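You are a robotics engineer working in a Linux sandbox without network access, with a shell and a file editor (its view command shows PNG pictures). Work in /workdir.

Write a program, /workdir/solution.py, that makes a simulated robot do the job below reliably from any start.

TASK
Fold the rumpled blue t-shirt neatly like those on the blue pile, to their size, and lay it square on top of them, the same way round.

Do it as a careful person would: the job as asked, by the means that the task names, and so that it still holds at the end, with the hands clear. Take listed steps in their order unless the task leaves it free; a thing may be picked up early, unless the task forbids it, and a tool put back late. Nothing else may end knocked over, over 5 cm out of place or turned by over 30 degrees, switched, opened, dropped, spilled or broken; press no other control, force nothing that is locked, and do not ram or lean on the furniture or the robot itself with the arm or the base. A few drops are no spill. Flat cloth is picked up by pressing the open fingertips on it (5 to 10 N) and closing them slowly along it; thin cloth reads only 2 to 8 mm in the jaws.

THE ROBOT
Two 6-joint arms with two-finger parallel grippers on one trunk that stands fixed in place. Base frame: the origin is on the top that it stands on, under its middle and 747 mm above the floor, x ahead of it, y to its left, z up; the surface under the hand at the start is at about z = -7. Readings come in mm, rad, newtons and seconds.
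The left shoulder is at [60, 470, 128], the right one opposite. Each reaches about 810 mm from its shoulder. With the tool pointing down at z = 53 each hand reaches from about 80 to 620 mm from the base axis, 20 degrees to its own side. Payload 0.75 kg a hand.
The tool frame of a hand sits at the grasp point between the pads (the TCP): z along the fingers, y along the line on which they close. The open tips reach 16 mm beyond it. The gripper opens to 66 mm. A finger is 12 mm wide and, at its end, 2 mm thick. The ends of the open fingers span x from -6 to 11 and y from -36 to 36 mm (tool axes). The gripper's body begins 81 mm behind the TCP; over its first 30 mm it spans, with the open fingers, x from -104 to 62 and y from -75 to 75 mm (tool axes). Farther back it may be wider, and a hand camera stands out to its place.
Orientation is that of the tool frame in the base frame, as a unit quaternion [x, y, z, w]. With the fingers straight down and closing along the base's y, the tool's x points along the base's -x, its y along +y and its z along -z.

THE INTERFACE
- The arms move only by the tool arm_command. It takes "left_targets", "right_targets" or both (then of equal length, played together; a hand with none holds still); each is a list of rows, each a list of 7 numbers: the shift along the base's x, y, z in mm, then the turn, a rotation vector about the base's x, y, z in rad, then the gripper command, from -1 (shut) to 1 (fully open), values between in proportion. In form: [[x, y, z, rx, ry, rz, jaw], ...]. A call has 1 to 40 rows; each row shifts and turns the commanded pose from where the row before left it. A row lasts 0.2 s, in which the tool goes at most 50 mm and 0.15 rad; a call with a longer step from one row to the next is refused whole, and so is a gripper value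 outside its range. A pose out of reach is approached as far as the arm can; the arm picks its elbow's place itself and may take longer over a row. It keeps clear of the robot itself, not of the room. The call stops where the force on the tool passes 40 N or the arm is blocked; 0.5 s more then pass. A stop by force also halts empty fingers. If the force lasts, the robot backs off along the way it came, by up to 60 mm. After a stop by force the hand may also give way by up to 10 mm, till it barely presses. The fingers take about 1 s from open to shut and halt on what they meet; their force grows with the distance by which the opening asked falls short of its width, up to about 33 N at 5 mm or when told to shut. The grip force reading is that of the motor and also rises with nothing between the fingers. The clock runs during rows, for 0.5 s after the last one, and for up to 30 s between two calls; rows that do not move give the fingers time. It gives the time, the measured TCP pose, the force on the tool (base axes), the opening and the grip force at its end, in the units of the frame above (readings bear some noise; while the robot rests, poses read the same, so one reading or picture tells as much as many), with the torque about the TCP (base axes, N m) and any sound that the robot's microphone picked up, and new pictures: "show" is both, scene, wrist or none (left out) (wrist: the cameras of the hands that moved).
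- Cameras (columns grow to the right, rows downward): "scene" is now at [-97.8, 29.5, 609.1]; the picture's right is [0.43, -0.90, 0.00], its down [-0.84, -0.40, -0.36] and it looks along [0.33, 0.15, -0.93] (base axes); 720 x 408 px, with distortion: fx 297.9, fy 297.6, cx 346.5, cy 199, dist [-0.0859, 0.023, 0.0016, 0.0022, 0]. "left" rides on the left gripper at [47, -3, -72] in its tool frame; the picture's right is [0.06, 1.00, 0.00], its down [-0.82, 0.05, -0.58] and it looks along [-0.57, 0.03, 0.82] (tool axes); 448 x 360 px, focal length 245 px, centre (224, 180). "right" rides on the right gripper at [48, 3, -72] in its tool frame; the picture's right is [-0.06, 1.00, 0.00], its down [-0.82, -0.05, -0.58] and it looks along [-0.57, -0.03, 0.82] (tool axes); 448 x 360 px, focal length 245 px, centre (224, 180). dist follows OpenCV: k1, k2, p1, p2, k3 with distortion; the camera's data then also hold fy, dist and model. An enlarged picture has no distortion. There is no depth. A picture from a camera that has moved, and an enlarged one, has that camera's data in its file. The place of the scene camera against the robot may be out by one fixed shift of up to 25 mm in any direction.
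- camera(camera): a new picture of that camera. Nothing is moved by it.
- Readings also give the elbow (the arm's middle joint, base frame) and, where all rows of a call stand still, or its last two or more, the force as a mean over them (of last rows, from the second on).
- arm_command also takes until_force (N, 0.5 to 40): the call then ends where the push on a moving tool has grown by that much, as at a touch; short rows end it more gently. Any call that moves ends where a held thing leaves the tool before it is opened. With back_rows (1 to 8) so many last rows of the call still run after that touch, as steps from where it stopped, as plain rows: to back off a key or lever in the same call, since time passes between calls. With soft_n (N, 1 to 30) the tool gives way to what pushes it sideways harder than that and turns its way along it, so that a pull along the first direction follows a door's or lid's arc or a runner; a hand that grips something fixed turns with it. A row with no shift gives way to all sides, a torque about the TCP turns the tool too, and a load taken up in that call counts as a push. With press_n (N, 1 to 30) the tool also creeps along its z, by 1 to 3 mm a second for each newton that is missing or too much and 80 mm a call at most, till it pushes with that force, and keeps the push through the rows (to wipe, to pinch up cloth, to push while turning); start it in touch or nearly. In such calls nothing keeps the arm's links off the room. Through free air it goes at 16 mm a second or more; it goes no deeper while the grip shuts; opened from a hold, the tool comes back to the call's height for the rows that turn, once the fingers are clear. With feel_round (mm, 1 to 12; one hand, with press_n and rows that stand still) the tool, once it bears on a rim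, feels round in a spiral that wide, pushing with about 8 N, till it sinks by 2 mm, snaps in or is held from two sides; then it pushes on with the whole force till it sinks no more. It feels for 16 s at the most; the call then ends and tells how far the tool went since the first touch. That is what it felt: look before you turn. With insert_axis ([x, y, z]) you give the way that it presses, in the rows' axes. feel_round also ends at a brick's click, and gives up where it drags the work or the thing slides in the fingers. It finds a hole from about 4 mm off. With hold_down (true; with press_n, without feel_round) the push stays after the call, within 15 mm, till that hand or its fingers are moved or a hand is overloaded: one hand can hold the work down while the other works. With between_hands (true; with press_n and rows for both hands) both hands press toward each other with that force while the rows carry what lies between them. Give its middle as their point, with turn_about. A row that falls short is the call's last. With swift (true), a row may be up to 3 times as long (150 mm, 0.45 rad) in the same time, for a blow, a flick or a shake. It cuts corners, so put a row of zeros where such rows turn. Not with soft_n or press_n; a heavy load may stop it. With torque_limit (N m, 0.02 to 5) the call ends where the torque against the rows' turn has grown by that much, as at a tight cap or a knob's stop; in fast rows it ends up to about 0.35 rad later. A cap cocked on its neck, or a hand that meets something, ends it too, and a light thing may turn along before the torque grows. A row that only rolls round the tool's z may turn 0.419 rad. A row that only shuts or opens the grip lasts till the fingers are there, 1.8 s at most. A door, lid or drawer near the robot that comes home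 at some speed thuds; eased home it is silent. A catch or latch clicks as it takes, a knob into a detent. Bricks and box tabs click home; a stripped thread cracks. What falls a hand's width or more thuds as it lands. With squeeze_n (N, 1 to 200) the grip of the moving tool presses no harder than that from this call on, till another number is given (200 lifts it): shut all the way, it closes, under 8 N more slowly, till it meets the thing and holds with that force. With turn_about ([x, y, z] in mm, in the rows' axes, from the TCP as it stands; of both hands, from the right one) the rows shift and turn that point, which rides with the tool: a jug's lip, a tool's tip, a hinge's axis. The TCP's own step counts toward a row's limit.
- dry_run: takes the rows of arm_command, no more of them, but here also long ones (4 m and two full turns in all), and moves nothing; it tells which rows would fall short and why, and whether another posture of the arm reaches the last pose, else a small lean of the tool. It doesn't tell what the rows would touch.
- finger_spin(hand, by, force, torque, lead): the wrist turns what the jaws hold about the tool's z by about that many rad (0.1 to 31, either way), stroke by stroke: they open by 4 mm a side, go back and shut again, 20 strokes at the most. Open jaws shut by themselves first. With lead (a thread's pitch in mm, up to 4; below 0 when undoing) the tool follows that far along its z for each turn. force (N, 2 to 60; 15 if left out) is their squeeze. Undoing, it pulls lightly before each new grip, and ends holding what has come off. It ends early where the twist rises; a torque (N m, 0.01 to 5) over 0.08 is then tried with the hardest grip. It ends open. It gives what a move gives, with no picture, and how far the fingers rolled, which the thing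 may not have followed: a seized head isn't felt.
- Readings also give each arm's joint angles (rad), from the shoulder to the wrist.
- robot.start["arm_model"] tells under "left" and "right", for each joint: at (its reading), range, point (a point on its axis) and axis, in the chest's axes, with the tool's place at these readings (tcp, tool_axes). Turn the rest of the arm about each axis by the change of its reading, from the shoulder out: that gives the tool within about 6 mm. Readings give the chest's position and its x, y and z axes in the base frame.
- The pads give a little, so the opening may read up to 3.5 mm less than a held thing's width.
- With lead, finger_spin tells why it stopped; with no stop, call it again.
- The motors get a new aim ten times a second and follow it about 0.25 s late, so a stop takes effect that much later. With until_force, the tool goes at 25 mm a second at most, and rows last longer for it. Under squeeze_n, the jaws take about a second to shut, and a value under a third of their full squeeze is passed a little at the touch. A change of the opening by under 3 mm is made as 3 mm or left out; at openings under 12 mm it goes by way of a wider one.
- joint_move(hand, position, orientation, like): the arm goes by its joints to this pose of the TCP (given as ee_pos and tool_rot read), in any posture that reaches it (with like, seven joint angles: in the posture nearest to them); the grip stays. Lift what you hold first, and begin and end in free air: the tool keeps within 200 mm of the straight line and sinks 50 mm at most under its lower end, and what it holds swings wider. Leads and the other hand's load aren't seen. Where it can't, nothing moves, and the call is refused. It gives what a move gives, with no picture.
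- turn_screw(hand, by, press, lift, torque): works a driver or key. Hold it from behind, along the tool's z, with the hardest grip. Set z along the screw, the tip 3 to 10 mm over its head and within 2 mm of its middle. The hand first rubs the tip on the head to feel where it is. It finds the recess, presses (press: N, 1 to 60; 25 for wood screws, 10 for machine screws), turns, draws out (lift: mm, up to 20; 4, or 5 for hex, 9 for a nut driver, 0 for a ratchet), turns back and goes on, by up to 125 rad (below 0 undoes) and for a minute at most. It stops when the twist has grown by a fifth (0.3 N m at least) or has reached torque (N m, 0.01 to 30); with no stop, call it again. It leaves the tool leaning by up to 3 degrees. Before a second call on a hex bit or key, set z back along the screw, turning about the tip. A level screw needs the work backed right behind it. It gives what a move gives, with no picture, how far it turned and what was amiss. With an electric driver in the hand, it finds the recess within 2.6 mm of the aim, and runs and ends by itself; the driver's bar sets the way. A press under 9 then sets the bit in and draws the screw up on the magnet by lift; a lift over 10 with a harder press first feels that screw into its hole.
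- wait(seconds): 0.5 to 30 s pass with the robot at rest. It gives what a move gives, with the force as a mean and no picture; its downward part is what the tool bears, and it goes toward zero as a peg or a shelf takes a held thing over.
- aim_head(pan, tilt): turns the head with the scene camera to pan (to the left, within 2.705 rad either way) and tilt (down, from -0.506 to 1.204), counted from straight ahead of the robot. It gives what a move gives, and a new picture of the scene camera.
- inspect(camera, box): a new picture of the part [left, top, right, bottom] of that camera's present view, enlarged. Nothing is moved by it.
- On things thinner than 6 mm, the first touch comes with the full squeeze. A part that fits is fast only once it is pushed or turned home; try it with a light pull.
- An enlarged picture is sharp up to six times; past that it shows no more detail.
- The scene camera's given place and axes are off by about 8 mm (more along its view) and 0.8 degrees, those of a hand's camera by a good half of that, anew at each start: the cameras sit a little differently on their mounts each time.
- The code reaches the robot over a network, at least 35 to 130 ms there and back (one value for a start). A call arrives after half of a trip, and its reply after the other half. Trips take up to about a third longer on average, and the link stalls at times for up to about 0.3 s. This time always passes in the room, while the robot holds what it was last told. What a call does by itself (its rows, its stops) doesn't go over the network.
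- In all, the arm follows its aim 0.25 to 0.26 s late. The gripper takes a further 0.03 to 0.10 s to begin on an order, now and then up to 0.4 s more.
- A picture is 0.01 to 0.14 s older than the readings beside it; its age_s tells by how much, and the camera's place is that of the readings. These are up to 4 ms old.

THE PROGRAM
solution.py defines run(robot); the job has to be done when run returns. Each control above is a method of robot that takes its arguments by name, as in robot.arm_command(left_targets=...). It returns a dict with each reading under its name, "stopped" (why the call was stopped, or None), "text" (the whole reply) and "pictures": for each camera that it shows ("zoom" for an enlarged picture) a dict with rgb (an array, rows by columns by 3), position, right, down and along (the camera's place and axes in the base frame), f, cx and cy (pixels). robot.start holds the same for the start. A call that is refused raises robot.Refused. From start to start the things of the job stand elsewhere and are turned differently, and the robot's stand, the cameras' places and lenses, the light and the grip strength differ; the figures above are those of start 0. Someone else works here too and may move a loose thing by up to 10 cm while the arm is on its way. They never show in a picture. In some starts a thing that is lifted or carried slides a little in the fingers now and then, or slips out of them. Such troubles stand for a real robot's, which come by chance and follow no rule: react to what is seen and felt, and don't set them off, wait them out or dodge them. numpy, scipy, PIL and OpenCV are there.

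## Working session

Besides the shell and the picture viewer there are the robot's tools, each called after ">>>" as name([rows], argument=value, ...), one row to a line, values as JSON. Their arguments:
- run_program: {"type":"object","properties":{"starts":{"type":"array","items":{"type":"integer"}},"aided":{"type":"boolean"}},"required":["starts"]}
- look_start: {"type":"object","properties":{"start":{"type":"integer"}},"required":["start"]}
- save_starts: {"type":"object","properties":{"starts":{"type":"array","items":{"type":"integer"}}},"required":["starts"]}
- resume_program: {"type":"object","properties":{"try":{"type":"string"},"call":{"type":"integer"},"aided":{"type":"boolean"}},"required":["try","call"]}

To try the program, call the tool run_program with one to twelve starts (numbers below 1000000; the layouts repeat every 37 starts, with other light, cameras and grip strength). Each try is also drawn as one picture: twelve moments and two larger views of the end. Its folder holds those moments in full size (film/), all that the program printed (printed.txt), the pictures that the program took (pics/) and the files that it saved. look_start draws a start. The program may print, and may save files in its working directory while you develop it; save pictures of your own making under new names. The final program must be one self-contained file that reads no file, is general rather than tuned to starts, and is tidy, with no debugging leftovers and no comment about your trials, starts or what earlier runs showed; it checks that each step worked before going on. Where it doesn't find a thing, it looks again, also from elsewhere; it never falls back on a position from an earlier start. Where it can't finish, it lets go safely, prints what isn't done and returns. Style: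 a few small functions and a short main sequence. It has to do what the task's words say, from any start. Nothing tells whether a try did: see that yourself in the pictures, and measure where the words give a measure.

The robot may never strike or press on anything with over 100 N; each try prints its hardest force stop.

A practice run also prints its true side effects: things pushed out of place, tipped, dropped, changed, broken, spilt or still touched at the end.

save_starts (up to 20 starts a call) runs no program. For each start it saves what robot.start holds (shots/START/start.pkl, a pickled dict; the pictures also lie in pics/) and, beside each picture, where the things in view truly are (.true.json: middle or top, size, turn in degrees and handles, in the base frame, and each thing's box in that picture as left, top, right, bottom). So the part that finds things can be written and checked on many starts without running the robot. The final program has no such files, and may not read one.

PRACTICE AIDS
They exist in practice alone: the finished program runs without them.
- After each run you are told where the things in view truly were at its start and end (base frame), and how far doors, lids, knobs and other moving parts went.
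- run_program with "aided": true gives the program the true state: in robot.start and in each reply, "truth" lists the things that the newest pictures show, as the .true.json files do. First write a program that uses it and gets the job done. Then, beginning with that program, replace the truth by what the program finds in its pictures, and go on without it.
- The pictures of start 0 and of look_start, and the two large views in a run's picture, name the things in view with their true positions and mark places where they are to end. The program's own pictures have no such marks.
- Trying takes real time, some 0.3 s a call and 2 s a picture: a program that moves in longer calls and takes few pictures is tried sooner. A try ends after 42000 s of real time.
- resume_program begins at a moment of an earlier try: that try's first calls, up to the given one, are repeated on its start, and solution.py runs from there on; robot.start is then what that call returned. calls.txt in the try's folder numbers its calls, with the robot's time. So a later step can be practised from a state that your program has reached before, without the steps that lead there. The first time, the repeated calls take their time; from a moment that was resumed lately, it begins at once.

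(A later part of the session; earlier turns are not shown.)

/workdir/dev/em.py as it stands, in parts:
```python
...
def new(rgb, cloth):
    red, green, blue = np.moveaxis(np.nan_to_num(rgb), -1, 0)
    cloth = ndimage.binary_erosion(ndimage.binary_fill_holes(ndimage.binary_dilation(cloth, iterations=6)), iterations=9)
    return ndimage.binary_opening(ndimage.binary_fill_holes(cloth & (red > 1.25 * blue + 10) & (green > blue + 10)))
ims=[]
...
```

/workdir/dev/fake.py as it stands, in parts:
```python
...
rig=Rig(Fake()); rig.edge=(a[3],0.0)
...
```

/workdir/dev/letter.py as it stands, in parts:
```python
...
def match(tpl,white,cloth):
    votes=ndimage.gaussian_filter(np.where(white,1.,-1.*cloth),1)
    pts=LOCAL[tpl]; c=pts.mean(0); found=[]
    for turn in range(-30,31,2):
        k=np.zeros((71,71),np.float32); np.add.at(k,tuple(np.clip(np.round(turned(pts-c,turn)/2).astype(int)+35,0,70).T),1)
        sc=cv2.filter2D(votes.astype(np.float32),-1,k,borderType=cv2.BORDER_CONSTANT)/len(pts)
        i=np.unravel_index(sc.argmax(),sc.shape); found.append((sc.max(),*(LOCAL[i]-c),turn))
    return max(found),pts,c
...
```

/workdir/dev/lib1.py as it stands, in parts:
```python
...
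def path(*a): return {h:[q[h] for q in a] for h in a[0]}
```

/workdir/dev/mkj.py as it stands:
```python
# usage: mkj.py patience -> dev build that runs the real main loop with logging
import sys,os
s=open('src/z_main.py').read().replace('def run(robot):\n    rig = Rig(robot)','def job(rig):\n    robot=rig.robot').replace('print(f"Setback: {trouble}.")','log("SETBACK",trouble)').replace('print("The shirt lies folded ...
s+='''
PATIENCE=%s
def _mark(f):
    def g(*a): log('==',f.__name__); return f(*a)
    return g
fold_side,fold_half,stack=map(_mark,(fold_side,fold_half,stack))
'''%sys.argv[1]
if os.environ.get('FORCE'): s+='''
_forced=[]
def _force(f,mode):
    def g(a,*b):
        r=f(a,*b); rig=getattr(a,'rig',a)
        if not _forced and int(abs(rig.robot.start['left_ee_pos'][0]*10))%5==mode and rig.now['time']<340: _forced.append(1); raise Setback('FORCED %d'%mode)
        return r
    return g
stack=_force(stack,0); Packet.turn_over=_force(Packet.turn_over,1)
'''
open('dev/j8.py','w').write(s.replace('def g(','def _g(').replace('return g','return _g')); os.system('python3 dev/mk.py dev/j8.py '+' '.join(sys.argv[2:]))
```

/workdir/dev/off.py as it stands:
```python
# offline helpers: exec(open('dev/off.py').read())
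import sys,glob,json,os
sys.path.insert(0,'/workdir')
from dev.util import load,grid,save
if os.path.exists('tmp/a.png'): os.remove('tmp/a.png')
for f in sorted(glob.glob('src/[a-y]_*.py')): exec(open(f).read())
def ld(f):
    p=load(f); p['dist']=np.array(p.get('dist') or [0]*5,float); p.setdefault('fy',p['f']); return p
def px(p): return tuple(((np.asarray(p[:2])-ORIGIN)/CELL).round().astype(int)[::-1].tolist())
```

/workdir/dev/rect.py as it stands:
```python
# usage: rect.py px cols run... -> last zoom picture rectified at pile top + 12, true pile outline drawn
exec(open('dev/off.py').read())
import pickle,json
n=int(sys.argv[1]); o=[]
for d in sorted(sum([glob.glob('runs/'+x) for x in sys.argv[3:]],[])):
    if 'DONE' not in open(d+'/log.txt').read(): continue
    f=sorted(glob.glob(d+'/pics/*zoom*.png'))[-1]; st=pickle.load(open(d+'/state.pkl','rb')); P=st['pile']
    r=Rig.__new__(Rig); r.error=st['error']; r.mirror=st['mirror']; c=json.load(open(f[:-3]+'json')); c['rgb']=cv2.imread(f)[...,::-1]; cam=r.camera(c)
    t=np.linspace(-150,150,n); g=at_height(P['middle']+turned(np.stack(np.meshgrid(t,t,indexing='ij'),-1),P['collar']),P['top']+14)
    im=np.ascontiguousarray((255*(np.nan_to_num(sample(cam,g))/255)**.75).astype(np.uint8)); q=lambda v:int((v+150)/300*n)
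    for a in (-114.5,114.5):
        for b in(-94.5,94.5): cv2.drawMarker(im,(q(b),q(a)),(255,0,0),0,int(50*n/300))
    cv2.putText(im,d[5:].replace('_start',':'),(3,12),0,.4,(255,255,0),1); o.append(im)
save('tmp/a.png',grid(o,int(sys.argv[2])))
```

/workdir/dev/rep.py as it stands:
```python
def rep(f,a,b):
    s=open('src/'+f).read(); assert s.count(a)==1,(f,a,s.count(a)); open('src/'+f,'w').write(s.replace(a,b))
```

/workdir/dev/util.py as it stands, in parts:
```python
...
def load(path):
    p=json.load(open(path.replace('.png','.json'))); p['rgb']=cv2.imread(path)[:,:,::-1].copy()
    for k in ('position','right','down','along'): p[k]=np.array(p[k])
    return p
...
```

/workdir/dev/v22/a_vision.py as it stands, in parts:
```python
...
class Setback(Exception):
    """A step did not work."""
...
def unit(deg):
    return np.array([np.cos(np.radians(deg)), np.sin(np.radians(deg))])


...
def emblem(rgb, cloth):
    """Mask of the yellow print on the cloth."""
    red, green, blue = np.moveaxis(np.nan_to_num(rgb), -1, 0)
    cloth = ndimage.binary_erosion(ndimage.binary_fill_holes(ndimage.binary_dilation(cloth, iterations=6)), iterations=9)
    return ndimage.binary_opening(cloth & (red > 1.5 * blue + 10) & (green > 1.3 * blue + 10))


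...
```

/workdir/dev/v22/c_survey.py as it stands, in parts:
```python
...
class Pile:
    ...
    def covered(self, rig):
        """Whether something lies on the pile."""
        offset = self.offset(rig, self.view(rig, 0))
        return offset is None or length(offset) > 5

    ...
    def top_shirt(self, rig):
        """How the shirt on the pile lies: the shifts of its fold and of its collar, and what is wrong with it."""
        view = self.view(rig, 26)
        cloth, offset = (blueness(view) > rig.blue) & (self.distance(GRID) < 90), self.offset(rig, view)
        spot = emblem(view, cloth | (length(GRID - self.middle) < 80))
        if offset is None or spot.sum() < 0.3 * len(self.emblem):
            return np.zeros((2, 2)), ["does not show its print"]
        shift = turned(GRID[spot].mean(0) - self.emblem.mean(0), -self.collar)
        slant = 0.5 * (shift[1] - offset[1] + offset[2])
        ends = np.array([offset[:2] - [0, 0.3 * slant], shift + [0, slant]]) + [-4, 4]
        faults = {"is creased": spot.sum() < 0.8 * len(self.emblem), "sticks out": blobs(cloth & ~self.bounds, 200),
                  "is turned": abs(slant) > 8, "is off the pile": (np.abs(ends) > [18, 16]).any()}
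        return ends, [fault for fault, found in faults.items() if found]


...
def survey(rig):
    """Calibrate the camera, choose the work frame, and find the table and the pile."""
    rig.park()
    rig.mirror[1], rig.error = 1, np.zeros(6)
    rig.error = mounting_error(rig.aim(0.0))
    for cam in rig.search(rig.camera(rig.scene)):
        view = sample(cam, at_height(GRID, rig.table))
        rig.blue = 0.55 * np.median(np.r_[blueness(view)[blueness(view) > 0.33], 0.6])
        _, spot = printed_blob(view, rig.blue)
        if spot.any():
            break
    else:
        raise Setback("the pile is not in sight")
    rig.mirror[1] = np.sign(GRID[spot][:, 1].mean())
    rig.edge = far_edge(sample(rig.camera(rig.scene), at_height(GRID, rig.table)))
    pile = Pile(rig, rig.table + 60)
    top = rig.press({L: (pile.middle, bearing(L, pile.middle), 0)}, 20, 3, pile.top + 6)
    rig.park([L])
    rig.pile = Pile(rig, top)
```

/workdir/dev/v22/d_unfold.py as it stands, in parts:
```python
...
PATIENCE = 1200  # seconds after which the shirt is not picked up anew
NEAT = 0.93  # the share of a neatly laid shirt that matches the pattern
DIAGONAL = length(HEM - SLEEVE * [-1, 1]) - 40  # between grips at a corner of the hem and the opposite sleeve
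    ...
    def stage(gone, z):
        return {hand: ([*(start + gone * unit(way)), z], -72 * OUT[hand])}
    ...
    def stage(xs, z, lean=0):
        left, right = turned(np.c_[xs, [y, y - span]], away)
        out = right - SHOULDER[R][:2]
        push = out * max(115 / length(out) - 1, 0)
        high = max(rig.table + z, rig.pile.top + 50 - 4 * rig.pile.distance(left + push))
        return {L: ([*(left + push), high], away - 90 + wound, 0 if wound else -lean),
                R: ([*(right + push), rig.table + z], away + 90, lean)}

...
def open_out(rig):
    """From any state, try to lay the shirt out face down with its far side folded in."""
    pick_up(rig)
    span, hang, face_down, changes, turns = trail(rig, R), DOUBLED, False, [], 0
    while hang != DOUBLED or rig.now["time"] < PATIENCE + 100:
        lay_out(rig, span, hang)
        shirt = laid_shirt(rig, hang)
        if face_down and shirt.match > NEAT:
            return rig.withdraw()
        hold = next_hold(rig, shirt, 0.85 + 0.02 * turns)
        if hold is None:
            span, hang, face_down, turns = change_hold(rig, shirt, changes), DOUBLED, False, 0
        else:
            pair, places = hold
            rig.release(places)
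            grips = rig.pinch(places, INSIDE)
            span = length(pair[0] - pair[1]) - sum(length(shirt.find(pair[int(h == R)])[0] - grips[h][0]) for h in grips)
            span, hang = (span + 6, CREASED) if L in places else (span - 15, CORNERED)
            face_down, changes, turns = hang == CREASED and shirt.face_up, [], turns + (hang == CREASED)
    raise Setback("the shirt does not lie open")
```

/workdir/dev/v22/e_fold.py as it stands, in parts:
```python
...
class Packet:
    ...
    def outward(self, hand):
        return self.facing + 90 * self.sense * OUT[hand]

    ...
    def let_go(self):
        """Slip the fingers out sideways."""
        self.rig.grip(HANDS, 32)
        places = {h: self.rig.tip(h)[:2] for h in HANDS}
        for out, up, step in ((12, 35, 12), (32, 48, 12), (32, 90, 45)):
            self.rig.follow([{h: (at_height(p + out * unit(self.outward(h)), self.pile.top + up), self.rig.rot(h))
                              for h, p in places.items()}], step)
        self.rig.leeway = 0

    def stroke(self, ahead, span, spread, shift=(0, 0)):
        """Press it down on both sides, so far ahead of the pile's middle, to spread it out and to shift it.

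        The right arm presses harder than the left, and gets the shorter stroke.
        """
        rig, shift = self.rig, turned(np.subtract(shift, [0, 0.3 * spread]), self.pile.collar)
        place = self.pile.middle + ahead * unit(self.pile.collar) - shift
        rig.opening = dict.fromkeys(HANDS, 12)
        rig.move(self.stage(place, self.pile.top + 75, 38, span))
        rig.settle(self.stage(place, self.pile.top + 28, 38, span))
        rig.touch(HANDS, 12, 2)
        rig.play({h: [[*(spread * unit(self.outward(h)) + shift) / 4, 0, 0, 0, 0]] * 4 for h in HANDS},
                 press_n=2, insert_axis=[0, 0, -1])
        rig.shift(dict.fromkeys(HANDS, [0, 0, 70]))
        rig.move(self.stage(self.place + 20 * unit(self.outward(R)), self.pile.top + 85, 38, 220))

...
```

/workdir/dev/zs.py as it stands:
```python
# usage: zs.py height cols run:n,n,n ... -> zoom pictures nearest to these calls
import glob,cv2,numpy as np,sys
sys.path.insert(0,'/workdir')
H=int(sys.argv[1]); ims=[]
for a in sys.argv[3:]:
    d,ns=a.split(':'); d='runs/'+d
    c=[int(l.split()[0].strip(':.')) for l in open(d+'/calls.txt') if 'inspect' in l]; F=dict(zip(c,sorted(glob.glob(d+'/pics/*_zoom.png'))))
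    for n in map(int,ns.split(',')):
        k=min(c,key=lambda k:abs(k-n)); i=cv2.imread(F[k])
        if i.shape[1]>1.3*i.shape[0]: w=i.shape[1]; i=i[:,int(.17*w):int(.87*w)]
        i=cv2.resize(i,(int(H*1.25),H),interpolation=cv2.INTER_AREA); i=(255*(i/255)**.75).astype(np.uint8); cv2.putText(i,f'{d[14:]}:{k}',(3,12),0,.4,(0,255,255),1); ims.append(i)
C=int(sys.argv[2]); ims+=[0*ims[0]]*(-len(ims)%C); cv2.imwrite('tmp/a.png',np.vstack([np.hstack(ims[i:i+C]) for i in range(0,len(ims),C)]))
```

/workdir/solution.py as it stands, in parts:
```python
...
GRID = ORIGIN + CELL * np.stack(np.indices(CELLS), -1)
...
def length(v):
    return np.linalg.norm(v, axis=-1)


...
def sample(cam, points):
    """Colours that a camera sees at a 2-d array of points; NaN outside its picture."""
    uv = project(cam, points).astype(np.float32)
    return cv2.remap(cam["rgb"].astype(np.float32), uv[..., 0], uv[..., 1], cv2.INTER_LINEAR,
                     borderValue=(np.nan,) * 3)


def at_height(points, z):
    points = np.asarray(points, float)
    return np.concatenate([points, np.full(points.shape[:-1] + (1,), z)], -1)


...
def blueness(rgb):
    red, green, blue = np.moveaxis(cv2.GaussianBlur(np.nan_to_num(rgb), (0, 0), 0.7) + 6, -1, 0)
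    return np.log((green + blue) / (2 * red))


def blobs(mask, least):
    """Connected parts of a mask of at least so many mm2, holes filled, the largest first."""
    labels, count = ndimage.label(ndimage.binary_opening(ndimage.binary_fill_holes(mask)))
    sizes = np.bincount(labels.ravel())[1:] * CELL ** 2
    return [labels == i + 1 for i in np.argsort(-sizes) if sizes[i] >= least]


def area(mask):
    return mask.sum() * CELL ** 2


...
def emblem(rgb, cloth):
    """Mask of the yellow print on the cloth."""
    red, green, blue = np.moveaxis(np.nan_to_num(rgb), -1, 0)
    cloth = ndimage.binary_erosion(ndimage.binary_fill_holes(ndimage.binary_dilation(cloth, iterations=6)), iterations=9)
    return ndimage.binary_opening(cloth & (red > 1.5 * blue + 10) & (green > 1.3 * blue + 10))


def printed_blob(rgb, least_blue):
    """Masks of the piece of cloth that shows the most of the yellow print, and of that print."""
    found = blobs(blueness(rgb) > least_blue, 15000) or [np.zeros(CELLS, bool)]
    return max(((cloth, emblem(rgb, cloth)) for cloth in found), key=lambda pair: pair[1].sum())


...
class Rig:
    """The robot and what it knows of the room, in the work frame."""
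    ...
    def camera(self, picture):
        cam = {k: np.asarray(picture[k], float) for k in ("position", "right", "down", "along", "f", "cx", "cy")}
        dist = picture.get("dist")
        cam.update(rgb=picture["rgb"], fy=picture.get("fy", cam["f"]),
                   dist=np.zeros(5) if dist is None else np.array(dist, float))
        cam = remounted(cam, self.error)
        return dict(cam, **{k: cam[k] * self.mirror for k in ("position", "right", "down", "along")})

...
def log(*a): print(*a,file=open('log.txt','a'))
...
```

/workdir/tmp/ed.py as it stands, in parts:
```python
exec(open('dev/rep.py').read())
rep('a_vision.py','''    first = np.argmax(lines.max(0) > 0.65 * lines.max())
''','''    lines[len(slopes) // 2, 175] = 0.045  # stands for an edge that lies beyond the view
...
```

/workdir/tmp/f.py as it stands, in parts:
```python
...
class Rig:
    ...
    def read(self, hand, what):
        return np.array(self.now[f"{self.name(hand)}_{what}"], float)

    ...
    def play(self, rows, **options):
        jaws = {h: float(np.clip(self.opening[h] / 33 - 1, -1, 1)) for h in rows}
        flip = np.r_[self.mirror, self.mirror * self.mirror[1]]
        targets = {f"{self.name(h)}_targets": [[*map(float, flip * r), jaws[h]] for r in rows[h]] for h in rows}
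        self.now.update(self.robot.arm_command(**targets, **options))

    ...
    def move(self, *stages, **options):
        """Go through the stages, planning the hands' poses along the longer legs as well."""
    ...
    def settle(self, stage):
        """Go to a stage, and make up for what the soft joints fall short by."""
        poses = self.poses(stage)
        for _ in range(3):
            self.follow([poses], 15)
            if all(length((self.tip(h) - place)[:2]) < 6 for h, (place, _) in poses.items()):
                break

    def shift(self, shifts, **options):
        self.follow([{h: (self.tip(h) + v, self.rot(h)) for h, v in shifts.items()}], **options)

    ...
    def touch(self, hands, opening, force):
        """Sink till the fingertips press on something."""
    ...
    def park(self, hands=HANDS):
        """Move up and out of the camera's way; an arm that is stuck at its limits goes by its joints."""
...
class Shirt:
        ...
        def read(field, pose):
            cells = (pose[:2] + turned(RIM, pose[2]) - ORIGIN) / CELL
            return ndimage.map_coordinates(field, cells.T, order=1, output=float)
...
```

```bash
cd /workdir && python3 - <<'E'
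exec(open('dev/rep.py').read())
rep('a_vision.py','ndimage.binary_opening(cloth & (red > 1.5 * blue + 10) & (green > 1.3 * blue + 10))','ndimage.binary_opening(ndimage.binary_fill_holes(cloth & (red > 1.25 * blue + 10) & (green > blue + 10)))')
rep('c_survey.py','spot.sum() < 0.8 * len','spot.sum() < 0.81 * len')
rep('e_fold.py','((12, 35, 12), (32, 48, 12), (32, 90, 45))','((0, 37, 12), (12, 40, 12), (32, 48, 12), (32, 90, 45))')
rep('e_fold.py','"""Slip the fingers out sideways."""','"""Slip the fingers out sideways; they rise a little first, as an arm sags when it begins to draw back."""')
rep('e_fold.py','''        rig.opening = dict.fromkeys(HANDS, 12)
        rig.move(self.stage(place, self.pile.top + 75, 38, span))
        rig.settle(self.stage(place, self.pile.top + 28, 38, span))
        rig.touch(HANDS, 12, 2)
        rig.play({h: [[*(spread * unit(self.outward(h)) + shift) / 4, 0, 0, 0, 0]] * 4 for h in HANDS},
                 press_n=2, insert_axis=[0, 0, -1])
        rig.shift(dict.fromkeys(HANDS, [0, 0, 70]))
''','''        ways = {h: spread * unit(self.outward(h)) + shift for h in HANDS}
        hands = [h for h in HANDS if ahead < 0 or ways[h] @ unit(self.outward(h)) > -3]
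        above, down = (self.stage(place, self.pile.top + z, 38, span) for z in (75, 28))
        rig.opening = dict.fromkeys(HANDS, 12)
        rig.move(above)
        rig.settle(above | {h: down[h] for h in hands})
        rig.touch(hands, 12, 2)
        rig.play({h: [[*ways[h] / 4, 0, 0, 0, 0]] * 4 for h in hands}, press_n=2, insert_axis=[0, 0, -1])
        rig.shift(dict.fromkeys(hands, [0, 0, 70]))
''')
rep('e_fold.py','''        The right arm presses harder than the left, and gets the shorter stroke.
''','''        The right arm presses harder than the left, and gets the shorter stroke. Near the collar a hand that
        would be pushed fingers first stays up, as it could get caught.
''')
rep('e_fold.py','''    rig.park()
    for fault in''','''    rig.park()
    if not rig.pile.covered(rig):
        raise Setback("the shirt has not stayed on the pile")
    for fault in''')
rep('d_unfold.py','NEAT = 0.93  # the share of a neatly laid shirt that matches the pattern','NEAT = (0.93, 0.89)  # the share of a laid shirt that has to match the pattern, at first and as time runs out')
rep('d_unfold.py','shirt.match > NEAT:','shirt.match > np.interp(rig.now["time"], [400, 900], NEAT):')
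E
grep -n "NEAT" dev/wrap.py dev/uf.py | cut -c1-150; python3 dev/mkj.py 520 && python3 dev/fake.py 176 200 186 420 -q 2>&1 | tail -3; cp -r src dev/v23
```

```text
trail
clear
ok
```

```bash
cd /workdir && cat > dev/sv.py <<'E'
exec(open('dev/off.py').read())
import pickle
A=[];bad=0
for d in sorted(glob.glob('runs/0[5-9]*')):
    if not os.path.exists(d+'/state.pkl'): continue
    fs=sorted(glob.glob(d+'/pics/*scene.png')); st=pickle.load(open(d+'/state.pkl','rb'))
    if len(fs)<2 or 'survey ' not in open(d+'/log.txt').read(): continue
    r=Rig.__new__(Rig); r.error=st['error']; r.mirror=st['mirror']; c=json.load(open(fs[1][:-3]+'json')); c['rgb']=cv2.imread(fs[1])[...,::-1]
    v=sample(r.camera(c),at_height(GRID,-4)); a=sorted([area(emblem(v,b)) for b in blobs(blueness(v)>st['blue'],15000)]+[0])
    A.append(a[-2:]); bad+=length(GRID[printed_blob(v,st['blue'])[1]].mean(0)-st['pile']['middle'])>70
A=np.array(A); print(len(A),bad,A.min(0),A.max(0))
E
python3 dev/sv.py; grep -c "has not stayed\|(0, 37, 12)" solution.py; grep -c FORCED solution.py
```

```text
113 0 [   0. 3828.] [   0. 4792.]
2
0
```

>>> run_program(starts=[357,358,359,360,361,362,363,364,365,366,367,368], aided=true)

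```text
start 357: the program ran to its end; ended at 478 s after 259 calls; force stops 0; side effects: none; picture: runs/071_start357/film.png
truly, at the start (base frame, mm): rumpled blue t-shirt middle [130.0, 190.0, 19.0], its own corners (two of the hem, then the upper outer ends) [[148.0, 186.0, -5.0], [107.0, 239.0, -5.0], [81.0, 272.0, -1.0], [205.0, 126.0, -5.0]], the middle of its top edge [114.0, 304.0, -5.0], 24% lying open; folded blue t-shirt middle [123.0, -234.0, 46.0], turned -88.0 degrees; folded blue t-shirt middle [136.0, -235.0, 25.0], turned -87.0 degrees; folded blue t-shirt middle [128.0, -231.0, 4.0], turned -90.0 degrees
truly, at the end (base frame, mm): rumpled blue t-shirt middle [110.0, -212.0, 68.0], its own corners (two of the hem, then the upper outer ends) [[210.0, -157.0, 59.0], [173.0, -241.0, 71.0], [141.0, -150.0, 64.0], [139.0, -236.0, 74.0]], the middle of its top edge [213.0, -205.0, 60.0], 26% lying open; folded blue t-shirt middle [123.0, -234.0, 46.0], turned -88.0 degrees; folded blue t-shirt middle [136.0, -235.0, 25.0], turned -87.0 degrees; folded blue t-shirt middle [128.0, -232.0, 4.0], turned -90.0 degrees

start 358: the program ran to its end; ended at 274 s after 145 calls; force stops 0; side effects: none; picture: runs/071_start358/film.png
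truly, at the start (base frame, mm): rumpled blue t-shirt middle [173.0, -183.0, 22.0], its own corners (two of the hem, then the upper outer ends) [[156.0, -173.0, -3.0], [181.0, -235.0, -3.0], [198.0, -274.0, 1.0], [118.0, -100.0, -3.0]], the middle of its top edge [157.0, -297.0, -2.0], 24% lying open; folded blue t-shirt middle [216.0, 209.0, 48.0], turned 89.0 degrees; folded blue t-shirt middle [203.0, 210.0, 27.0], turned 91.0 degrees; folded blue t-shirt middle [212.0, 207.0, 6.0], turned 88.0 degrees
truly, at the end (base frame, mm): rumpled blue t-shirt middle [229.0, 210.0, 72.0], its own corners (two of the hem, then the upper outer ends) [[156.0, 201.0, 67.0], [155.0, 240.0, 60.0], [190.0, 171.0, 78.0], [199.0, 240.0, 69.0]], the middle of its top edge [116.0, 200.0, 60.0], 27% lying open; folded blue t-shirt middle [214.0, 208.0, 48.0], turned 90.0 degrees; folded blue t-shirt middle [202.0, 209.0, 27.0], turned 91.0 degrees; folded blue t-shirt middle [211.0, 206.0, 6.0], turned 89.0 degrees

start 359: the program ran to its end; ended at 311 s after 162 calls; force stops 0; side effects: none; picture: runs/071_start359/film.png
truly, at the start (base frame, mm): rumpled blue t-shirt middle [246.0, -270.0, 25.0], its own corners (two of the hem, then the upper outer ends) [[228.0, -266.0, 1.0], [270.0, -318.0, 1.0], [297.0, -351.0, 5.0], [170.0, -207.0, 0.0]], the middle of its top edge [263.0, -384.0, 1.0], 24% lying open; folded blue t-shirt middle [188.0, 191.0, 51.0], turned 91.0 degrees; folded blue t-shirt middle [175.0, 192.0, 30.0], turned 92.0 degrees; folded blue t-shirt middle [183.0, 189.0, 10.0], turned 89.0 degrees
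truly, at the end (base frame, mm): rumpled blue t-shirt middle [192.0, 185.0, 73.0], its own corners (two of the hem, then the upper outer ends) [[105.0, 141.0, 70.0], [134.0, 196.0, 67.0], [155.0, 134.0, 76.0], [167.0, 205.0, 69.0]], the middle of its top edge [75.0, 164.0, 72.0], 29% lying open; folded blue t-shirt middle [187.0, 191.0, 51.0], turned 91.0 degrees; folded blue t-shirt middle [174.0, 192.0, 30.0], turned 92.0 degrees; folded blue t-shirt middle [183.0, 189.0, 10.0], turned 89.0 degrees

start 360: the program ran to its end; ended at 445 s after 252 calls; force stops 0; side effects: none; picture: runs/071_start360/film.png
truly, at the start (base frame, mm): rumpled blue t-shirt middle [101.0, 208.0, 19.0], its own corners (two of the hem, then the upper outer ends) [[120.0, 209.0, -5.0], [66.0, 248.0, -5.0], [32.0, 273.0, -1.0], [191.0, 166.0, -6.0]], the middle of its top edge [55.0, 314.0, -5.0], 24% lying open; folded blue t-shirt middle [124.0, -239.0, 45.0], turned -91.0 degrees; folded blue t-shirt middle [137.0, -240.0, 24.0], turned -90.0 degrees; folded blue t-shirt middle [128.0, -236.0, 3.0], turned -92.0 degrees
truly, at the end (base frame, mm): rumpled blue t-shirt middle [101.0, -223.0, 69.0], its own corners (two of the hem, then the upper outer ends) [[189.0, -164.0, 61.0], [172.0, -240.0, 69.0], [134.0, -176.0, 70.0], [139.0, -248.0, 75.0]], the middle of its top edge [207.0, -224.0, 57.0], 27% lying open; folded blue t-shirt middle [124.0, -239.0, 45.0], turned -91.0 degrees; folded blue t-shirt middle [137.0, -240.0, 24.0], turned -90.0 degrees; folded blue t-shirt middle [128.0, -236.0, 3.0], turned -92.0 degrees

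start 361: the program ran to its end; ended at 297 s after 148 calls; force stops 0; side effects: none; picture: runs/071_start361/film.png
truly, at the start (base frame, mm): rumpled blue t-shirt middle [199.0, -179.0, 19.0], its own corners (two of the hem, then the upper outer ends) [[182.0, -172.0, -5.0], [213.0, -231.0, -5.0], [232.0, -268.0, -1.0], [138.0, -102.0, -5.0]], the middle of its top edge [193.0, -294.0, -5.0], 24% lying open; folded blue t-shirt middle [199.0, 168.0, 46.0], turned 93.0 degrees; folded blue t-shirt middle [186.0, 169.0, 25.0], turned 94.0 degrees
truly, at the end (base frame, mm): rumpled blue t-shirt middle [205.0, 159.0, 69.0], its own corners (two of the hem, then the upper outer ends) [[127.0, 117.0, 64.0], [132.0, 154.0, 63.0], [166.0, 128.0, 72.0], [159.0, 174.0, 65.0]], the middle of its top edge [94.0, 152.0, 58.0], 28% lying open; folded blue t-shirt middle [198.0, 169.0, 46.0], turned 93.0 degrees; folded blue t-shirt middle [185.0, 169.0, 25.0], turned 94.0 degrees; folded blue t-shirt middle [194.0, 166.0, 4.0], turned 92.0 degrees

start 362: the program ran to its end; ended at 303 s after 155 calls; force stops 0; side effects: none; picture: runs/071_start362/film.png
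truly, at the start (base frame, mm): rumpled blue t-shirt middle [206.0, -161.0, 23.0], its own corners (two of the hem, then the upper outer ends) [[188.0, -157.0, -2.0], [229.0, -209.0, -2.0], [255.0, -242.0, 2.0], [132.0, -96.0, -2.0]], the middle of its top edge [221.0, -275.0, -2.0], 24% lying open; folded blue t-shirt middle [241.0, 240.0, 49.0], turned 90.0 degrees; folded blue t-shirt middle [228.0, 241.0, 28.0], turned 91.0 degrees; folded blue t-shirt middle [237.0, 238.0, 7.0], turned 89.0 degrees
truly, at the end (base frame, mm): rumpled blue t-shirt middle [239.0, 230.0, 73.0], its own corners (two of the hem, then the upper outer ends) [[145.0, 203.0, 64.0], [159.0, 222.0, 72.0], [226.0, 181.0, 74.0], [208.0, 274.0, 71.0]], the middle of its top edge [135.0, 203.0, 65.0], 24% lying open; folded blue t-shirt middle [240.0, 240.0, 49.0], turned 90.0 degrees; folded blue t-shirt middle [228.0, 241.0, 28.0], turned 91.0 degrees; folded blue t-shirt middle [237.0, 238.0, 7.0], turned 89.0 degrees

start 363: the program ran to its end; ended at 319 s after 169 calls; force stops 0; side effects: none; picture: runs/071_start363/film.png
truly, at the start (base frame, mm): rumpled blue t-shirt middle [260.0, -223.0, 16.0], its own corners (two of the hem, then the upper outer ends) [[246.0, -210.0, -8.0], [257.0, -276.0, -8.0], [265.0, -318.0, -4.0], [224.0, -131.0, -8.0]], the middle of its top edge [220.0, -331.0, -8.0], 24% lying open; folded blue t-shirt middle [237.0, 188.0, 43.0], turned 89.0 degrees; folded blue t-shirt middle [224.0, 189.0, 22.0], turned 90.0 degrees; folded blue t-shirt middle [233.0, 186.0, 1.0], turned 88.0 degrees
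truly, at the end (base frame, mm): rumpled blue t-shirt middle [230.0, 180.0, 65.0], its own corners (two of the hem, then the upper outer ends) [[133.0, 154.0, 59.0], [155.0, 194.0, 70.0], [200.0, 139.0, 68.0], [197.0, 223.0, 62.0]], the middle of its top edge [120.0, 179.0, 63.0], 26% lying open; folded blue t-shirt middle [224.0, 189.0, 22.0], turned 90.0 degrees; folded blue t-shirt middle [233.0, 186.0, 1.0], turned 88.0 degrees

start 364: the program ran to its end; ended at 491 s after 260 calls; force stops 0; side effects: none; picture: runs/071_start364/film.png
truly, at the start (base frame, mm): rumpled blue t-shirt middle [147.0, -218.0, 20.0], its own corners (two of the hem, then the upper outer ends) [[130.0, -209.0, -4.0], [159.0, -270.0, -4.0], [177.0, -308.0, 0.0], [88.0, -138.0, -4.0]], the middle of its top edge [137.0, -332.0, -4.0], 24% lying open; folded blue t-shirt middle [229.0, 207.0, 47.0], turned 84.0 degrees; folded blue t-shirt middle [217.0, 210.0, 25.0], turned 85.0 degrees; folded blue t-shirt middle [225.0, 205.0, 5.0], turned 82.0 degrees
truly, at the end (base frame, mm): rumpled blue t-shirt middle [236.0, 189.0, 70.0], its own corners (two of the hem, then the upper outer ends) [[132.0, 172.0, 64.0], [164.0, 231.0, 59.0], [223.0, 151.0, 70.0], [218.0, 233.0, 67.0]], the middle of its top edge [127.0, 196.0, 63.0], 26% lying open; folded blue t-shirt middle [227.0, 202.0, 47.0], turned 82.0 degrees; folded blue t-shirt middle [218.0, 206.0, 25.0], turned 84.0 degrees; folded blue t-shirt middle [225.0, 204.0, 5.0], turned 83.0 degrees

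start 365: the program ran to its end; ended at 554 s after 305 calls; force stops 0; side effects: none; picture: runs/071_start365/film.png
truly, at the start (base frame, mm): rumpled blue t-shirt middle [201.0, -236.0, 21.0], its own corners (two of the hem, then the upper outer ends) [[182.0, -235.0, -3.0], [231.0, -280.0, -3.0], [262.0, -309.0, 1.0], [116.0, -185.0, -4.0]], the middle of its top edge [234.0, -346.0, -3.0], 24% lying open; folded blue t-shirt middle [122.0, 195.0, 47.0], turned 95.0 degrees
truly, at the end (base frame, mm): rumpled blue t-shirt middle [135.0, 171.0, 71.0], its own corners (two of the hem, then the upper outer ends) [[43.0, 127.0, 63.0], [65.0, 162.0, 70.0], [95.0, 131.0, 78.0], [101.0, 207.0, 70.0]], the middle of its top edge [28.0, 163.0, 59.0], 28% lying open; folded blue t-shirt middle [121.0, 188.0, 47.0], turned 92.0 degrees; folded blue t-shirt middle [110.0, 193.0, 26.0], turned 94.0 degrees; folded blue t-shirt middle [118.0, 192.0, 5.0], turned 93.0 degrees

start 366: the program ran to its end; ended at 265 s after 146 calls; force stops 0; side effects: none; picture: runs/071_start366/film.png
truly, at the start (base frame, mm): rumpled blue t-shirt middle [186.0, -168.0, 23.0], its own corners (two of the hem, then the upper outer ends) [[171.0, -158.0, -2.0], [191.0, -221.0, -1.0], [205.0, -261.0, 3.0], [138.0, -82.0, -2.0]], the middle of its top edge [162.0, -280.0, -1.0], 24% lying open; folded blue t-shirt middle [116.0, 232.0, 49.0], turned 94.0 degrees
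truly, at the end (base frame, mm): rumpled blue t-shirt middle [123.0, 219.0, 73.0], its own corners (two of the hem, then the upper outer ends) [[32.0, 185.0, 65.0], [31.0, 249.0, 63.0], [95.0, 174.0, 76.0], [100.0, 260.0, 69.0]], the middle of its top edge [19.0, 202.0, 61.0], 26% lying open; folded blue t-shirt middle [116.0, 232.0, 49.0], turned 94.0 degrees; folded blue t-shirt middle [103.0, 232.0, 28.0], turned 95.0 degrees; folded blue t-shirt middle [112.0, 229.0, 7.0], turned 93.0 degrees

start 367: the program ran to its end; ended at 293 s after 158 calls; force stops 0; side effects: none; picture: runs/071_start367/film.png
truly, at the start (base frame, mm): rumpled blue t-shirt middle [179.0, -214.0, 24.0], its own corners (two of the hem, then the upper outer ends) [[164.0, -203.0, 0.0], [181.0, -267.0, 0.0], [193.0, -308.0, 4.0], [134.0, -126.0, 0.0]], the middle of its top edge [150.0, -325.0, 0.0], 24% lying open; folded blue t-shirt middle [233.0, 211.0, 51.0], turned 85.0 degrees; folded blue t-shirt middle [220.0, 213.0, 30.0], turned 86.0 degrees; folded blue t-shirt middle [229.0, 209.0, 9.0], turned 83.0 degrees
truly, at the end (base frame, mm): rumpled blue t-shirt middle [231.0, 216.0, 74.0], its own corners (two of the hem, then the upper outer ends) [[133.0, 193.0, 78.0], [161.0, 250.0, 70.0], [194.0, 180.0, 80.0], [215.0, 253.0, 68.0]], the middle of its top edge [127.0, 202.0, 84.0], 27% lying open; folded blue t-shirt middle [232.0, 212.0, 51.0], turned 84.0 degrees; folded blue t-shirt middle [220.0, 213.0, 30.0], turned 86.0 degrees; folded blue t-shirt middle [229.0, 209.0, 9.0], turned 83.0 degrees

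start 368: the program ran to its end; ended at 534 s after 296 calls; force stops 0; side effects: shop shirt is still touched; picture: runs/071_start368/film.png
truly, at the start (base frame, mm): rumpled blue t-shirt middle [107.0, -204.0, 24.0], its own corners (two of the hem, then the upper outer ends) [[89.0, -198.0, -1.0], [126.0, -253.0, 0.0], [150.0, -288.0, 4.0], [36.0, -134.0, -1.0]], the middle of its top edge [114.0, -318.0, 0.0], 24% lying open; folded blue t-shirt middle [107.0, 232.0, 50.0], turned 96.0 degrees; folded blue t-shirt middle [94.0, 232.0, 29.0], turned 97.0 degrees; folded blue t-shirt middle [103.0, 230.0, 8.0], turned 94.0 degrees
truly, at the end (base frame, mm): rumpled blue t-shirt middle [147.0, 273.0, 71.0], its own corners (two of the hem, then the upper outer ends) [[52.0, 185.0, 70.0], [44.0, 235.0, 68.0], [117.0, 304.0, 78.0], [129.0, 256.0, 67.0]], the middle of its top edge [96.0, 361.0, 68.0], 30% lying open; folded blue t-shirt middle [107.0, 233.0, 50.0], turned 96.0 degrees; folded blue t-shirt middle [94.0, 232.0, 29.0], turned 97.0 degrees; folded blue t-shirt middle [103.0, 230.0, 8.0], turned 94.0 degrees
```

```bash
cd /workdir; cat > dev/b.sh <<'E'
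python3 dev/brief.py "$@" | sed 's/ mid\/top [0-9. ]*#/ #/g; s/\]\]n-\?[0-9]*/]]/g; s/the shirt //g; s/the folded shirt //g; s/ out 0.0//; s/\[ *-\?[0-9]* \+-\?[0-9]* \+-\?[0-9]*\] emblem/e/g; s/ \[ *-\?[0-9]* \+-\?[0-9]*\] c / c /g' | cut -c1-800
E
sh dev/b.sh '071_*'; python3 dev/rect.py 220 6 '071_*'
```

```text
071:357 ME610 .8x .95x .98x .96F .97T .98T .98 [170 436 0.91] [175 225 0.91] [[0,28],[-2,5]] [[7,28],[2,-10]] [[0,-1],[-2,-16]] [[0,-1],[-2,-15]] [[0,-1],[-1,-15]] [[0,-1],[-1,-15]] e 1.01 [ 3 -13] out 148.0 c [-12,-22] neck [91,-26] #257 t477 DONE;
071:358 E442 .97F .96T .95T .98 [166 427 0.9] [170 227 0.89] [[-1,-4],[0,-3]] [[3,-3],[4,4]] [[3,-3],[4,4]] e 0.88 c [-15,-2] neck [98,8] #143 t273 DONE;
071:359 E418 .96F .96T .96T .97 [171 422 0.88] [176 228 0.93] [[7,-14],[7,-10]] [[15,-13],[15,4]] [[13,0],[10,5]] [[11,2],[10,4]] [[11,2],[10,4]] e 0.95 c [-5,6] neck [112,25] #160 t310 DONE;
071:360 ME618 .89x .88x .9x .97F .9T .97T .98 [178 434 0.93] [182 223 0.91] [[0,6],[-2,-4]] [[2,7],[-1,-11]] [[2,7],[-1,-11]] [[2,7],[-1,-11]] [[2,7],[-1,-10]] [[2,7],[-1,-10]] e 0.95 c [-23,-16] neck [83,-16] #250 t444 DONE;
071:361 E434 .96F .97T .97T .98 [176 428 0.91] [178 226 0.89] [[5,1],[-1,7]] [[7,0],[7,-1]] [[9,2],[6,-3]] e 0.84 c [-6,10] neck [105,12] #146 t296 DONE;
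071:362 E466 .98x .94F .96T .97T .97 [167 423 0.91] [169 216 0.92] [[2,-10],[4,5]] [[2,-8],[5,7]] [[2,-8],[5,7]] e 0.93 c [1,10] neck [105,37] #153 t303 DONE;
071:363 E458 .96F .97T .96T .98 [174 430 0.9] [174 228 0.92] [[13,-2],[14,-8]] [[17,1],[20,1]] [[17,2],[15,-3]] [[11,2],[8,-5]] [[11,2],[8,-5]] e 1.05 c [7,8] neck [117,11] #167 t318 DONE;
071:364 E434 .87x .72x .9x .97F .84x .99F .98T .98T .99 [171 431 0.92] PM199 fold_half.move [-1 -4 0 -1] [179 220 0.91] [[-5,14],[-5,0]] [[-1,14],[0,2]] [[2,7],[-3,0]] [[2,7],[-3,1]] e 0.91 c [-11,12] neck [98,20] #258 t490 DONE;
071:365 E362 .81x PM46 change_hold.trail.move [-1 -7 0 -3] .9x .96x .91x .96x .92x .94F .93T .97T .97 [173 426 0.92] [176 222 0.92] [[-6,5],[-9,-5]] [[0,8],[-2,6]] [[0,8],[-2,5]] e 0.98 [2 3] out 40.0 c [-13,17] neck [94,22] #303 t553 DONE;
071:366 E362 .96F .96T .96T .98 [172 426 0.92] [173 219 0.92] [[0,6],[-2,-1]] [[2,5],[3,4]] [[2,5],[3,4]] e 0.98 c [-6,13] neck [99,23] #144 t264 DONE;
071:367 E442 .97F .97T .97T .97 [173 421 0.89] [178 213 0.91] [[-1,-19],[2,-12]] [[7,-14],[7,3]] [[7,4],[3,5]] [[7,4],[3,5]] e 0.89 c [1,-4] neck [103,21] #156 t292 DONE;
071:368 E362 .96F .95T .91T .9T .89x .97x .8x .96F .96T .96 [179 424 0.89] [180 223 0.93] [[-8,-22],[-13,8]] [[0,0],[0,0]] [[0,0],[0,0]] [[0,0],[0,0]] [[0,0],[0,0]] [[0,0],[0,0]] None emblem 0.0 False out 4664.0 c [-44,-36] neck [-2,-128] #294 t533 SETBACK does not show its print;
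```

View /workdir/tmp/a.png

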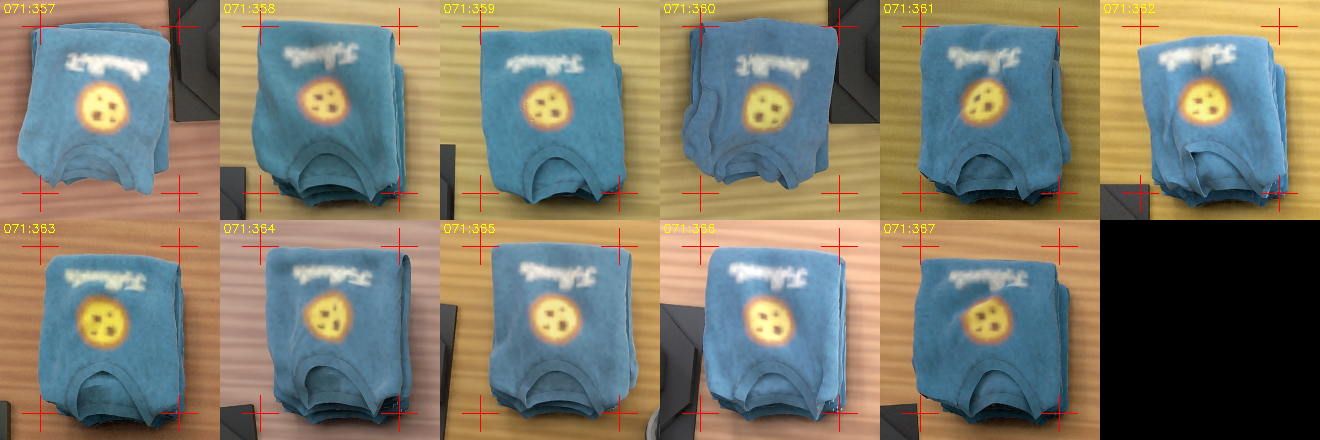

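```bash
cd /workdir && cat > dev/c.sh <<'E'
# usage: c.sh run from to
awk -v a=$2 -v b=$3 'match($0,/ #[0-9]+ t/){n=substr($0,RSTART+2,RLENGTH-4)+0; if(n>=a&&n<=b) print}' runs/$1/log.txt | sed 's/ r[0-9]* / /; s/ t[0-9]*\.[0-9] / /; s/ T\[\(\[[^]]*\]\).*/ \1/; s/^[a-z_]*\.//; s/  */ /g' | cut -c1-170
E
grep -h "^survey " runs/071_start357/log.txt runs/071_start368/log.txt; sh dev/c.sh 071_start357 207 238 | grep -v "stroke.move"; echo; sh dev/c.sh 071_start368 246 263
```

```text
survey -1.0 [6.1e+02 3.0e-02] pile [120. 236.] -2.7 188 230 55.1 table -4.0
survey 1.0 [ 3.62e+02 -1.00e-01] pile [107. 232.] -173.0 187 229 60.8 table -4.0
touch.grip #207 |l [169,285,83] h-4 t32 F[-2,0,7] g12.0 |r [166,194,77] h-3 t41 F[1,4,4] g12.4 [209,179,59]
touch.grip #208 |l [169,286,80] h-4 t32 F[-1,1,6] g12.0 |r [166,195,73] h-3 t41 F[1,3,4] g12.4 [209,179,60]
touch.grip #209 |l [170,286,77] h-4 t32 F[0,4,6] g12.0 |r [166,194,71] h-3 t41 F[0,4,4] g12.0 [209,179,60]
tidy.stroke #210 |l [170,299,72] h-4 t31 F[5,-7,1] g12.0 |r [162,174,67] h-3 t41 F[3,16,6] g11.2 [208,174,61]
stroke.shift #211 |l [168,300,135] h-3 t31 F[1,-2,-5] g12.0 |r [161,167,108] h-3 t38 F[0,-3,-5] g12.4 [208,175,58]
stroke.settle #215 |l [194,298,87] h-3 t37 F[-1,2,6] g12.0 |r [189,186,89] h-3 t40 F[1,2,3] g12.4 [208,175,58]
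touch.grip #216 |l [194,298,84] h-3 t37 F[0,3,6] g12.0 |r [190,186,77] h-3 t40 F[1,4,4] g12.4 [208,175,58]
touch.grip #217 |l [194,297,82] h-3 t37 F[0,3,5] g12.0 |r [190,186,73] h-3 t40 F[0,3,4] g12.4 [208,175,58]
touch.grip #218 |l [193,297,78] h-3 t37 F[-2,0,5] g12.0 |r [189,186,70] h-3 t40 F[0,3,5] g12.4 [208,175,59]
touch.grip #219 |l [194,297,76] h-3 t37 F[0,3,7] g12.0 |r [190,186,68] h-3 t40 F[1,4,4] g12.0 [209,175,59]
tidy.stroke #220 |l [194,300,73] h-3 t37 F[-1,-2,4] g12.0 |r [187,170,66] h-3 t41 F[3,18,7] g11.2 [206,159,58]
stroke.shift #221 |l [190,302,133] h-2 t36 F[2,0,-7] g12.0 |r [187,164,105] h-3 t38 F[0,-1,-5] g12.4 [204,156,58]
stroke.settle #225 |l [63,312,84] h-3 t54 F[6,2,-1] g12.0 |r [55,213,89] h-3 t40 F[-1,4,5] g12.4 [204,156,58]
touch.grip #226 |l [63,312,83] h-3 t55 F[3,2,3] g12.0 |r [55,213,75] h-3 t40 F[0,4,3] g12.4 [204,156,58]
touch.grip #227 |l [62,311,81] h-3 t55 F[4,2,2] g12.0 |r [55,213,72] h-3 t40 F[0,4,4] g12.4 [204,156,58]
touch.grip #228 |l [61,311,79] h-3 t55 F[1,2,5] g12.0 |r [55,213,70] h-3 t40 F[-1,5,5] g12.0 [204,156,58]
tidy.stroke #229 |l [58,294,76] h-3 t55 F[4,5,3] g12.0 |r [54,189,66] h-3 t41 F[0,18,6] g11.2 [209,157,59]
stroke.shift #230 |l [57,293,140] h-3 t56 F[0,0,-5] g12.0 |r [53,183,105] h-3 t38 F[0,-2,-4] g12.4 [210,157,59]
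stroke.settle #234 |l [182,275,87] h-3 t38 F[0,3,6] g12.0 |r [178,162,131] h-3 t40 F[-4,-16,-3] g12.4 [210,157,59]
touch.grip #235 |l [182,275,83] h-3 t38 F[0,4,6] g12.0 [210,157,59]
touch.grip #236 |l [181,275,81] h-3 t38 F[0,1,6] g12.0 [210,157,59]
tidy.stroke #237 |l [182,292,75] h-3 t37 F[5,-7,0] g12.0 [210,157,59]
stroke.shift #238 |l [180,294,138] h-2 t37 F[0,-2,-5] g12.0 [210,157,59]

touch.grip #246 |l [40,269,88] h-174 t21 F[2,2,6] g11.9 |r [55,157,88] h-173 t35 F[0,1,4] g12.2 [57,178,68]
touch.grip #247 |l [40,269,84] h-174 t21 F[1,2,7] g11.9 |r [55,156,85] h-173 t35 F[0,1,3] g12.2 [57,178,68]
touch.grip #248 |l [41,269,80] h-174 t21 F[2,1,6] g11.9 |r [55,157,76] h-173 t35 F[0,-1,4] g12.2 [57,178,68]
touch.grip #249 |l [41,268,78] h-174 t21 F[1,2,6] g11.9 |r [55,157,69] h-173 t35 F[-1,1,4] g12.1 [57,178,68]
touch.grip #250 |l [41,268,77] h-174 t22 F[1,3,7] g11.9 |r [55,157,66] h-173 t36 F[0,1,5] g12.1 [57,178,67]
tidy.stroke #251 |l [28,289,72] h-174 t21 F[0,-9,2] g11.7 |r [49,156,62] h-173 t36 F[2,5,5] g11.7 [56,178,67]
stroke.shift #252 |l [31,296,134] h-174 t20 F[-1,-2,-6] g11.9 |r [49,154,100] h-173 t33 F[0,2,-5] g12.2 [56,179,69]
stroke.move #253 |l [60,313,152] h-172 t48 F[-6,1,-4] g11.9 |r [88,99,157] h-173 t41 F[2,13,0] g12.2 [55,181,68]
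stroke.move #255 |l [85,288,139] h-173 t35 F[6,-3,3] g11.9 |r [101,159,153] h-173 t42 F[0,-12,-2] g12.2 [55,181,68]
stroke.settle #256 |l [85,287,90] h-174 t40 F[0,-1,4] g11.9 |r [100,163,93] h-173 t40 F[1,-2,3] g12.2 [55,181,68]
touch.grip #257 |l [85,287,88] h-173 t40 F[1,1,6] g11.9 |r [99,163,85] h-173 t40 F[0,1,5] g12.1 [55,181,68]
touch.grip #258 |l [85,287,86] h-174 t40 F[2,1,5] g11.9 |r [99,164,79] h-173 t40 F[1,1,5] g12.1 [55,181,68]
touch.grip #259 |l [86,286,83] h-173 t40 F[0,-1,3] g11.9 |r [99,163,77] h-173 t40 F[0,0,4] g12.1 [55,181,68]
tidy.stroke #260 |l [83,305,79] h-173 t40 F[6,-7,-1] g11.9 |r [98,156,64] h-173 t40 F[1,13,5] g11.4 [55,180,68]
stroke.shift #261 |l [80,308,145] h-173 t41 F[1,-1,-6] g11.9 |r [98,151,108] h-173 t38 F[-1,0,-4] g12.2 [54,182,68]
stroke.move #262 |l [66,318,149] h-174 t46 F[-5,1,-3] g11.9 |r [91,104,156] h-173 t41 F[1,12,0] g12.2 [54,183,68]
```

```bash
cd /workdir && python3 dev/zs.py 240 4 071_start368:254,263,272,295; sh dev/c.sh 071_start368 264 296 | grep -v touch | cut -c1-140 | tail -12
```

```text
stroke.move #272 |l [66,316,149] h-173 t46 F[-5,4,-4] g11.9 |r [90,105,157] h-173 t41 F[0,12,0] g12.2 [53,183,69]
stroke.move #274 |l [87,286,139] h-173 t35 F[7,-3,3] g11.9 |r [102,153,155] h-172 t42 F[-2,-12,-2] g12.2 [53,182,69]
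stroke.settle #275 |l [84,290,92] h-174 t40 F[0,-1,5] g11.9 |r [99,162,92] h-173 t40 F[0,-4,1] g12.2 [53,182,69]
tidy.stroke #281 |l [83,307,78] h-173 t40 F[6,-7,-1] g11.9 |r [98,157,65] h-173 t41 F[2,12,6] g11.2 [53,182,69]
stroke.shift #282 |l [80,309,145] h-173 t41 F[1,-2,-6] g11.9 |r [99,152,107] h-174 t37 F[0,1,-5] g12.2 [53,183,69]
stroke.move #283 |l [67,317,148] h-173 t46 F[-5,3,-4] g11.9 |r [91,102,155] h-173 t40 F[2,12,1] g12.2 [53,183,69]
stroke.move #285 |l [85,288,137] h-173 t34 F[7,-2,3] g11.9 |r [104,156,153] h-173 t42 F[-1,-13,-3] g12.2 [53,183,69]
stroke.settle #286 |l [84,288,92] h-174 t40 F[0,-1,5] g11.9 |r [97,162,94] h-174 t40 F[1,0,3] g12.2 [53,183,69]
tidy.stroke #291 |l [83,305,78] h-173 t41 F[6,-7,-2] g11.9 |r [96,155,64] h-174 t40 F[1,12,6] g11.2 [53,182,69]
stroke.shift #292 |l [81,308,144] h-173 t41 F[1,-1,-6] g11.9 |r [95,147,106] h-174 t38 F[0,2,-6] g12.2 [53,183,69]
stroke.move #293 |l [67,317,149] h-173 t46 F[-4,3,-2] g11.9 |r [92,103,156] h-173 t41 F[3,12,-2] g12.2 [52,183,69]
park.move #294 |l [296,478,238] h-46 t21 F[-6,-2,-4] g11.9 |r [298,-478,261] h46 t2 F[-6,0,-6] g12.2 [52,185,70]
```

View /workdir/tmp/a.png

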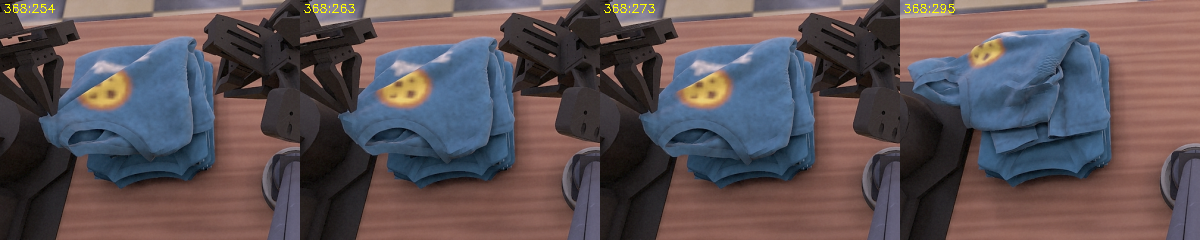

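```bash
cd /workdir && ls runs/070_start353/film | tail -4; python3 - <<'E'
import cv2,numpy as np,glob
a=cv2.imread('runs/070_start353/film.png')[720:900,860:1040]
d='runs/071_start368'; c=[int(l.split()[0].strip(':.')) for l in open(d+'/calls.txt') if 'inspect' in l]; F=dict(zip(c,sorted(glob.glob(d+'/pics/*_zoom.png'))))
o=[a]
for n in (254,273):
    b=cv2.imread(F[n]); h,w=b.shape[:2]; x=int(.17*w+.7*w*55/300); y=int(h*118/240); s=int(h*.17); o.append(b[y-s:y+s,x-s:x+s])
cv2.imwrite('tmp/a.png',np.hstack([(255*(cv2.resize(i,(380,380),interpolation=cv2.INTER_CUBIC)/255)**.6).astype(np.uint8) for i in o]))
E
```

```text
08_419s.png
09_518s.png
10_677s.png
11_735s.png
```

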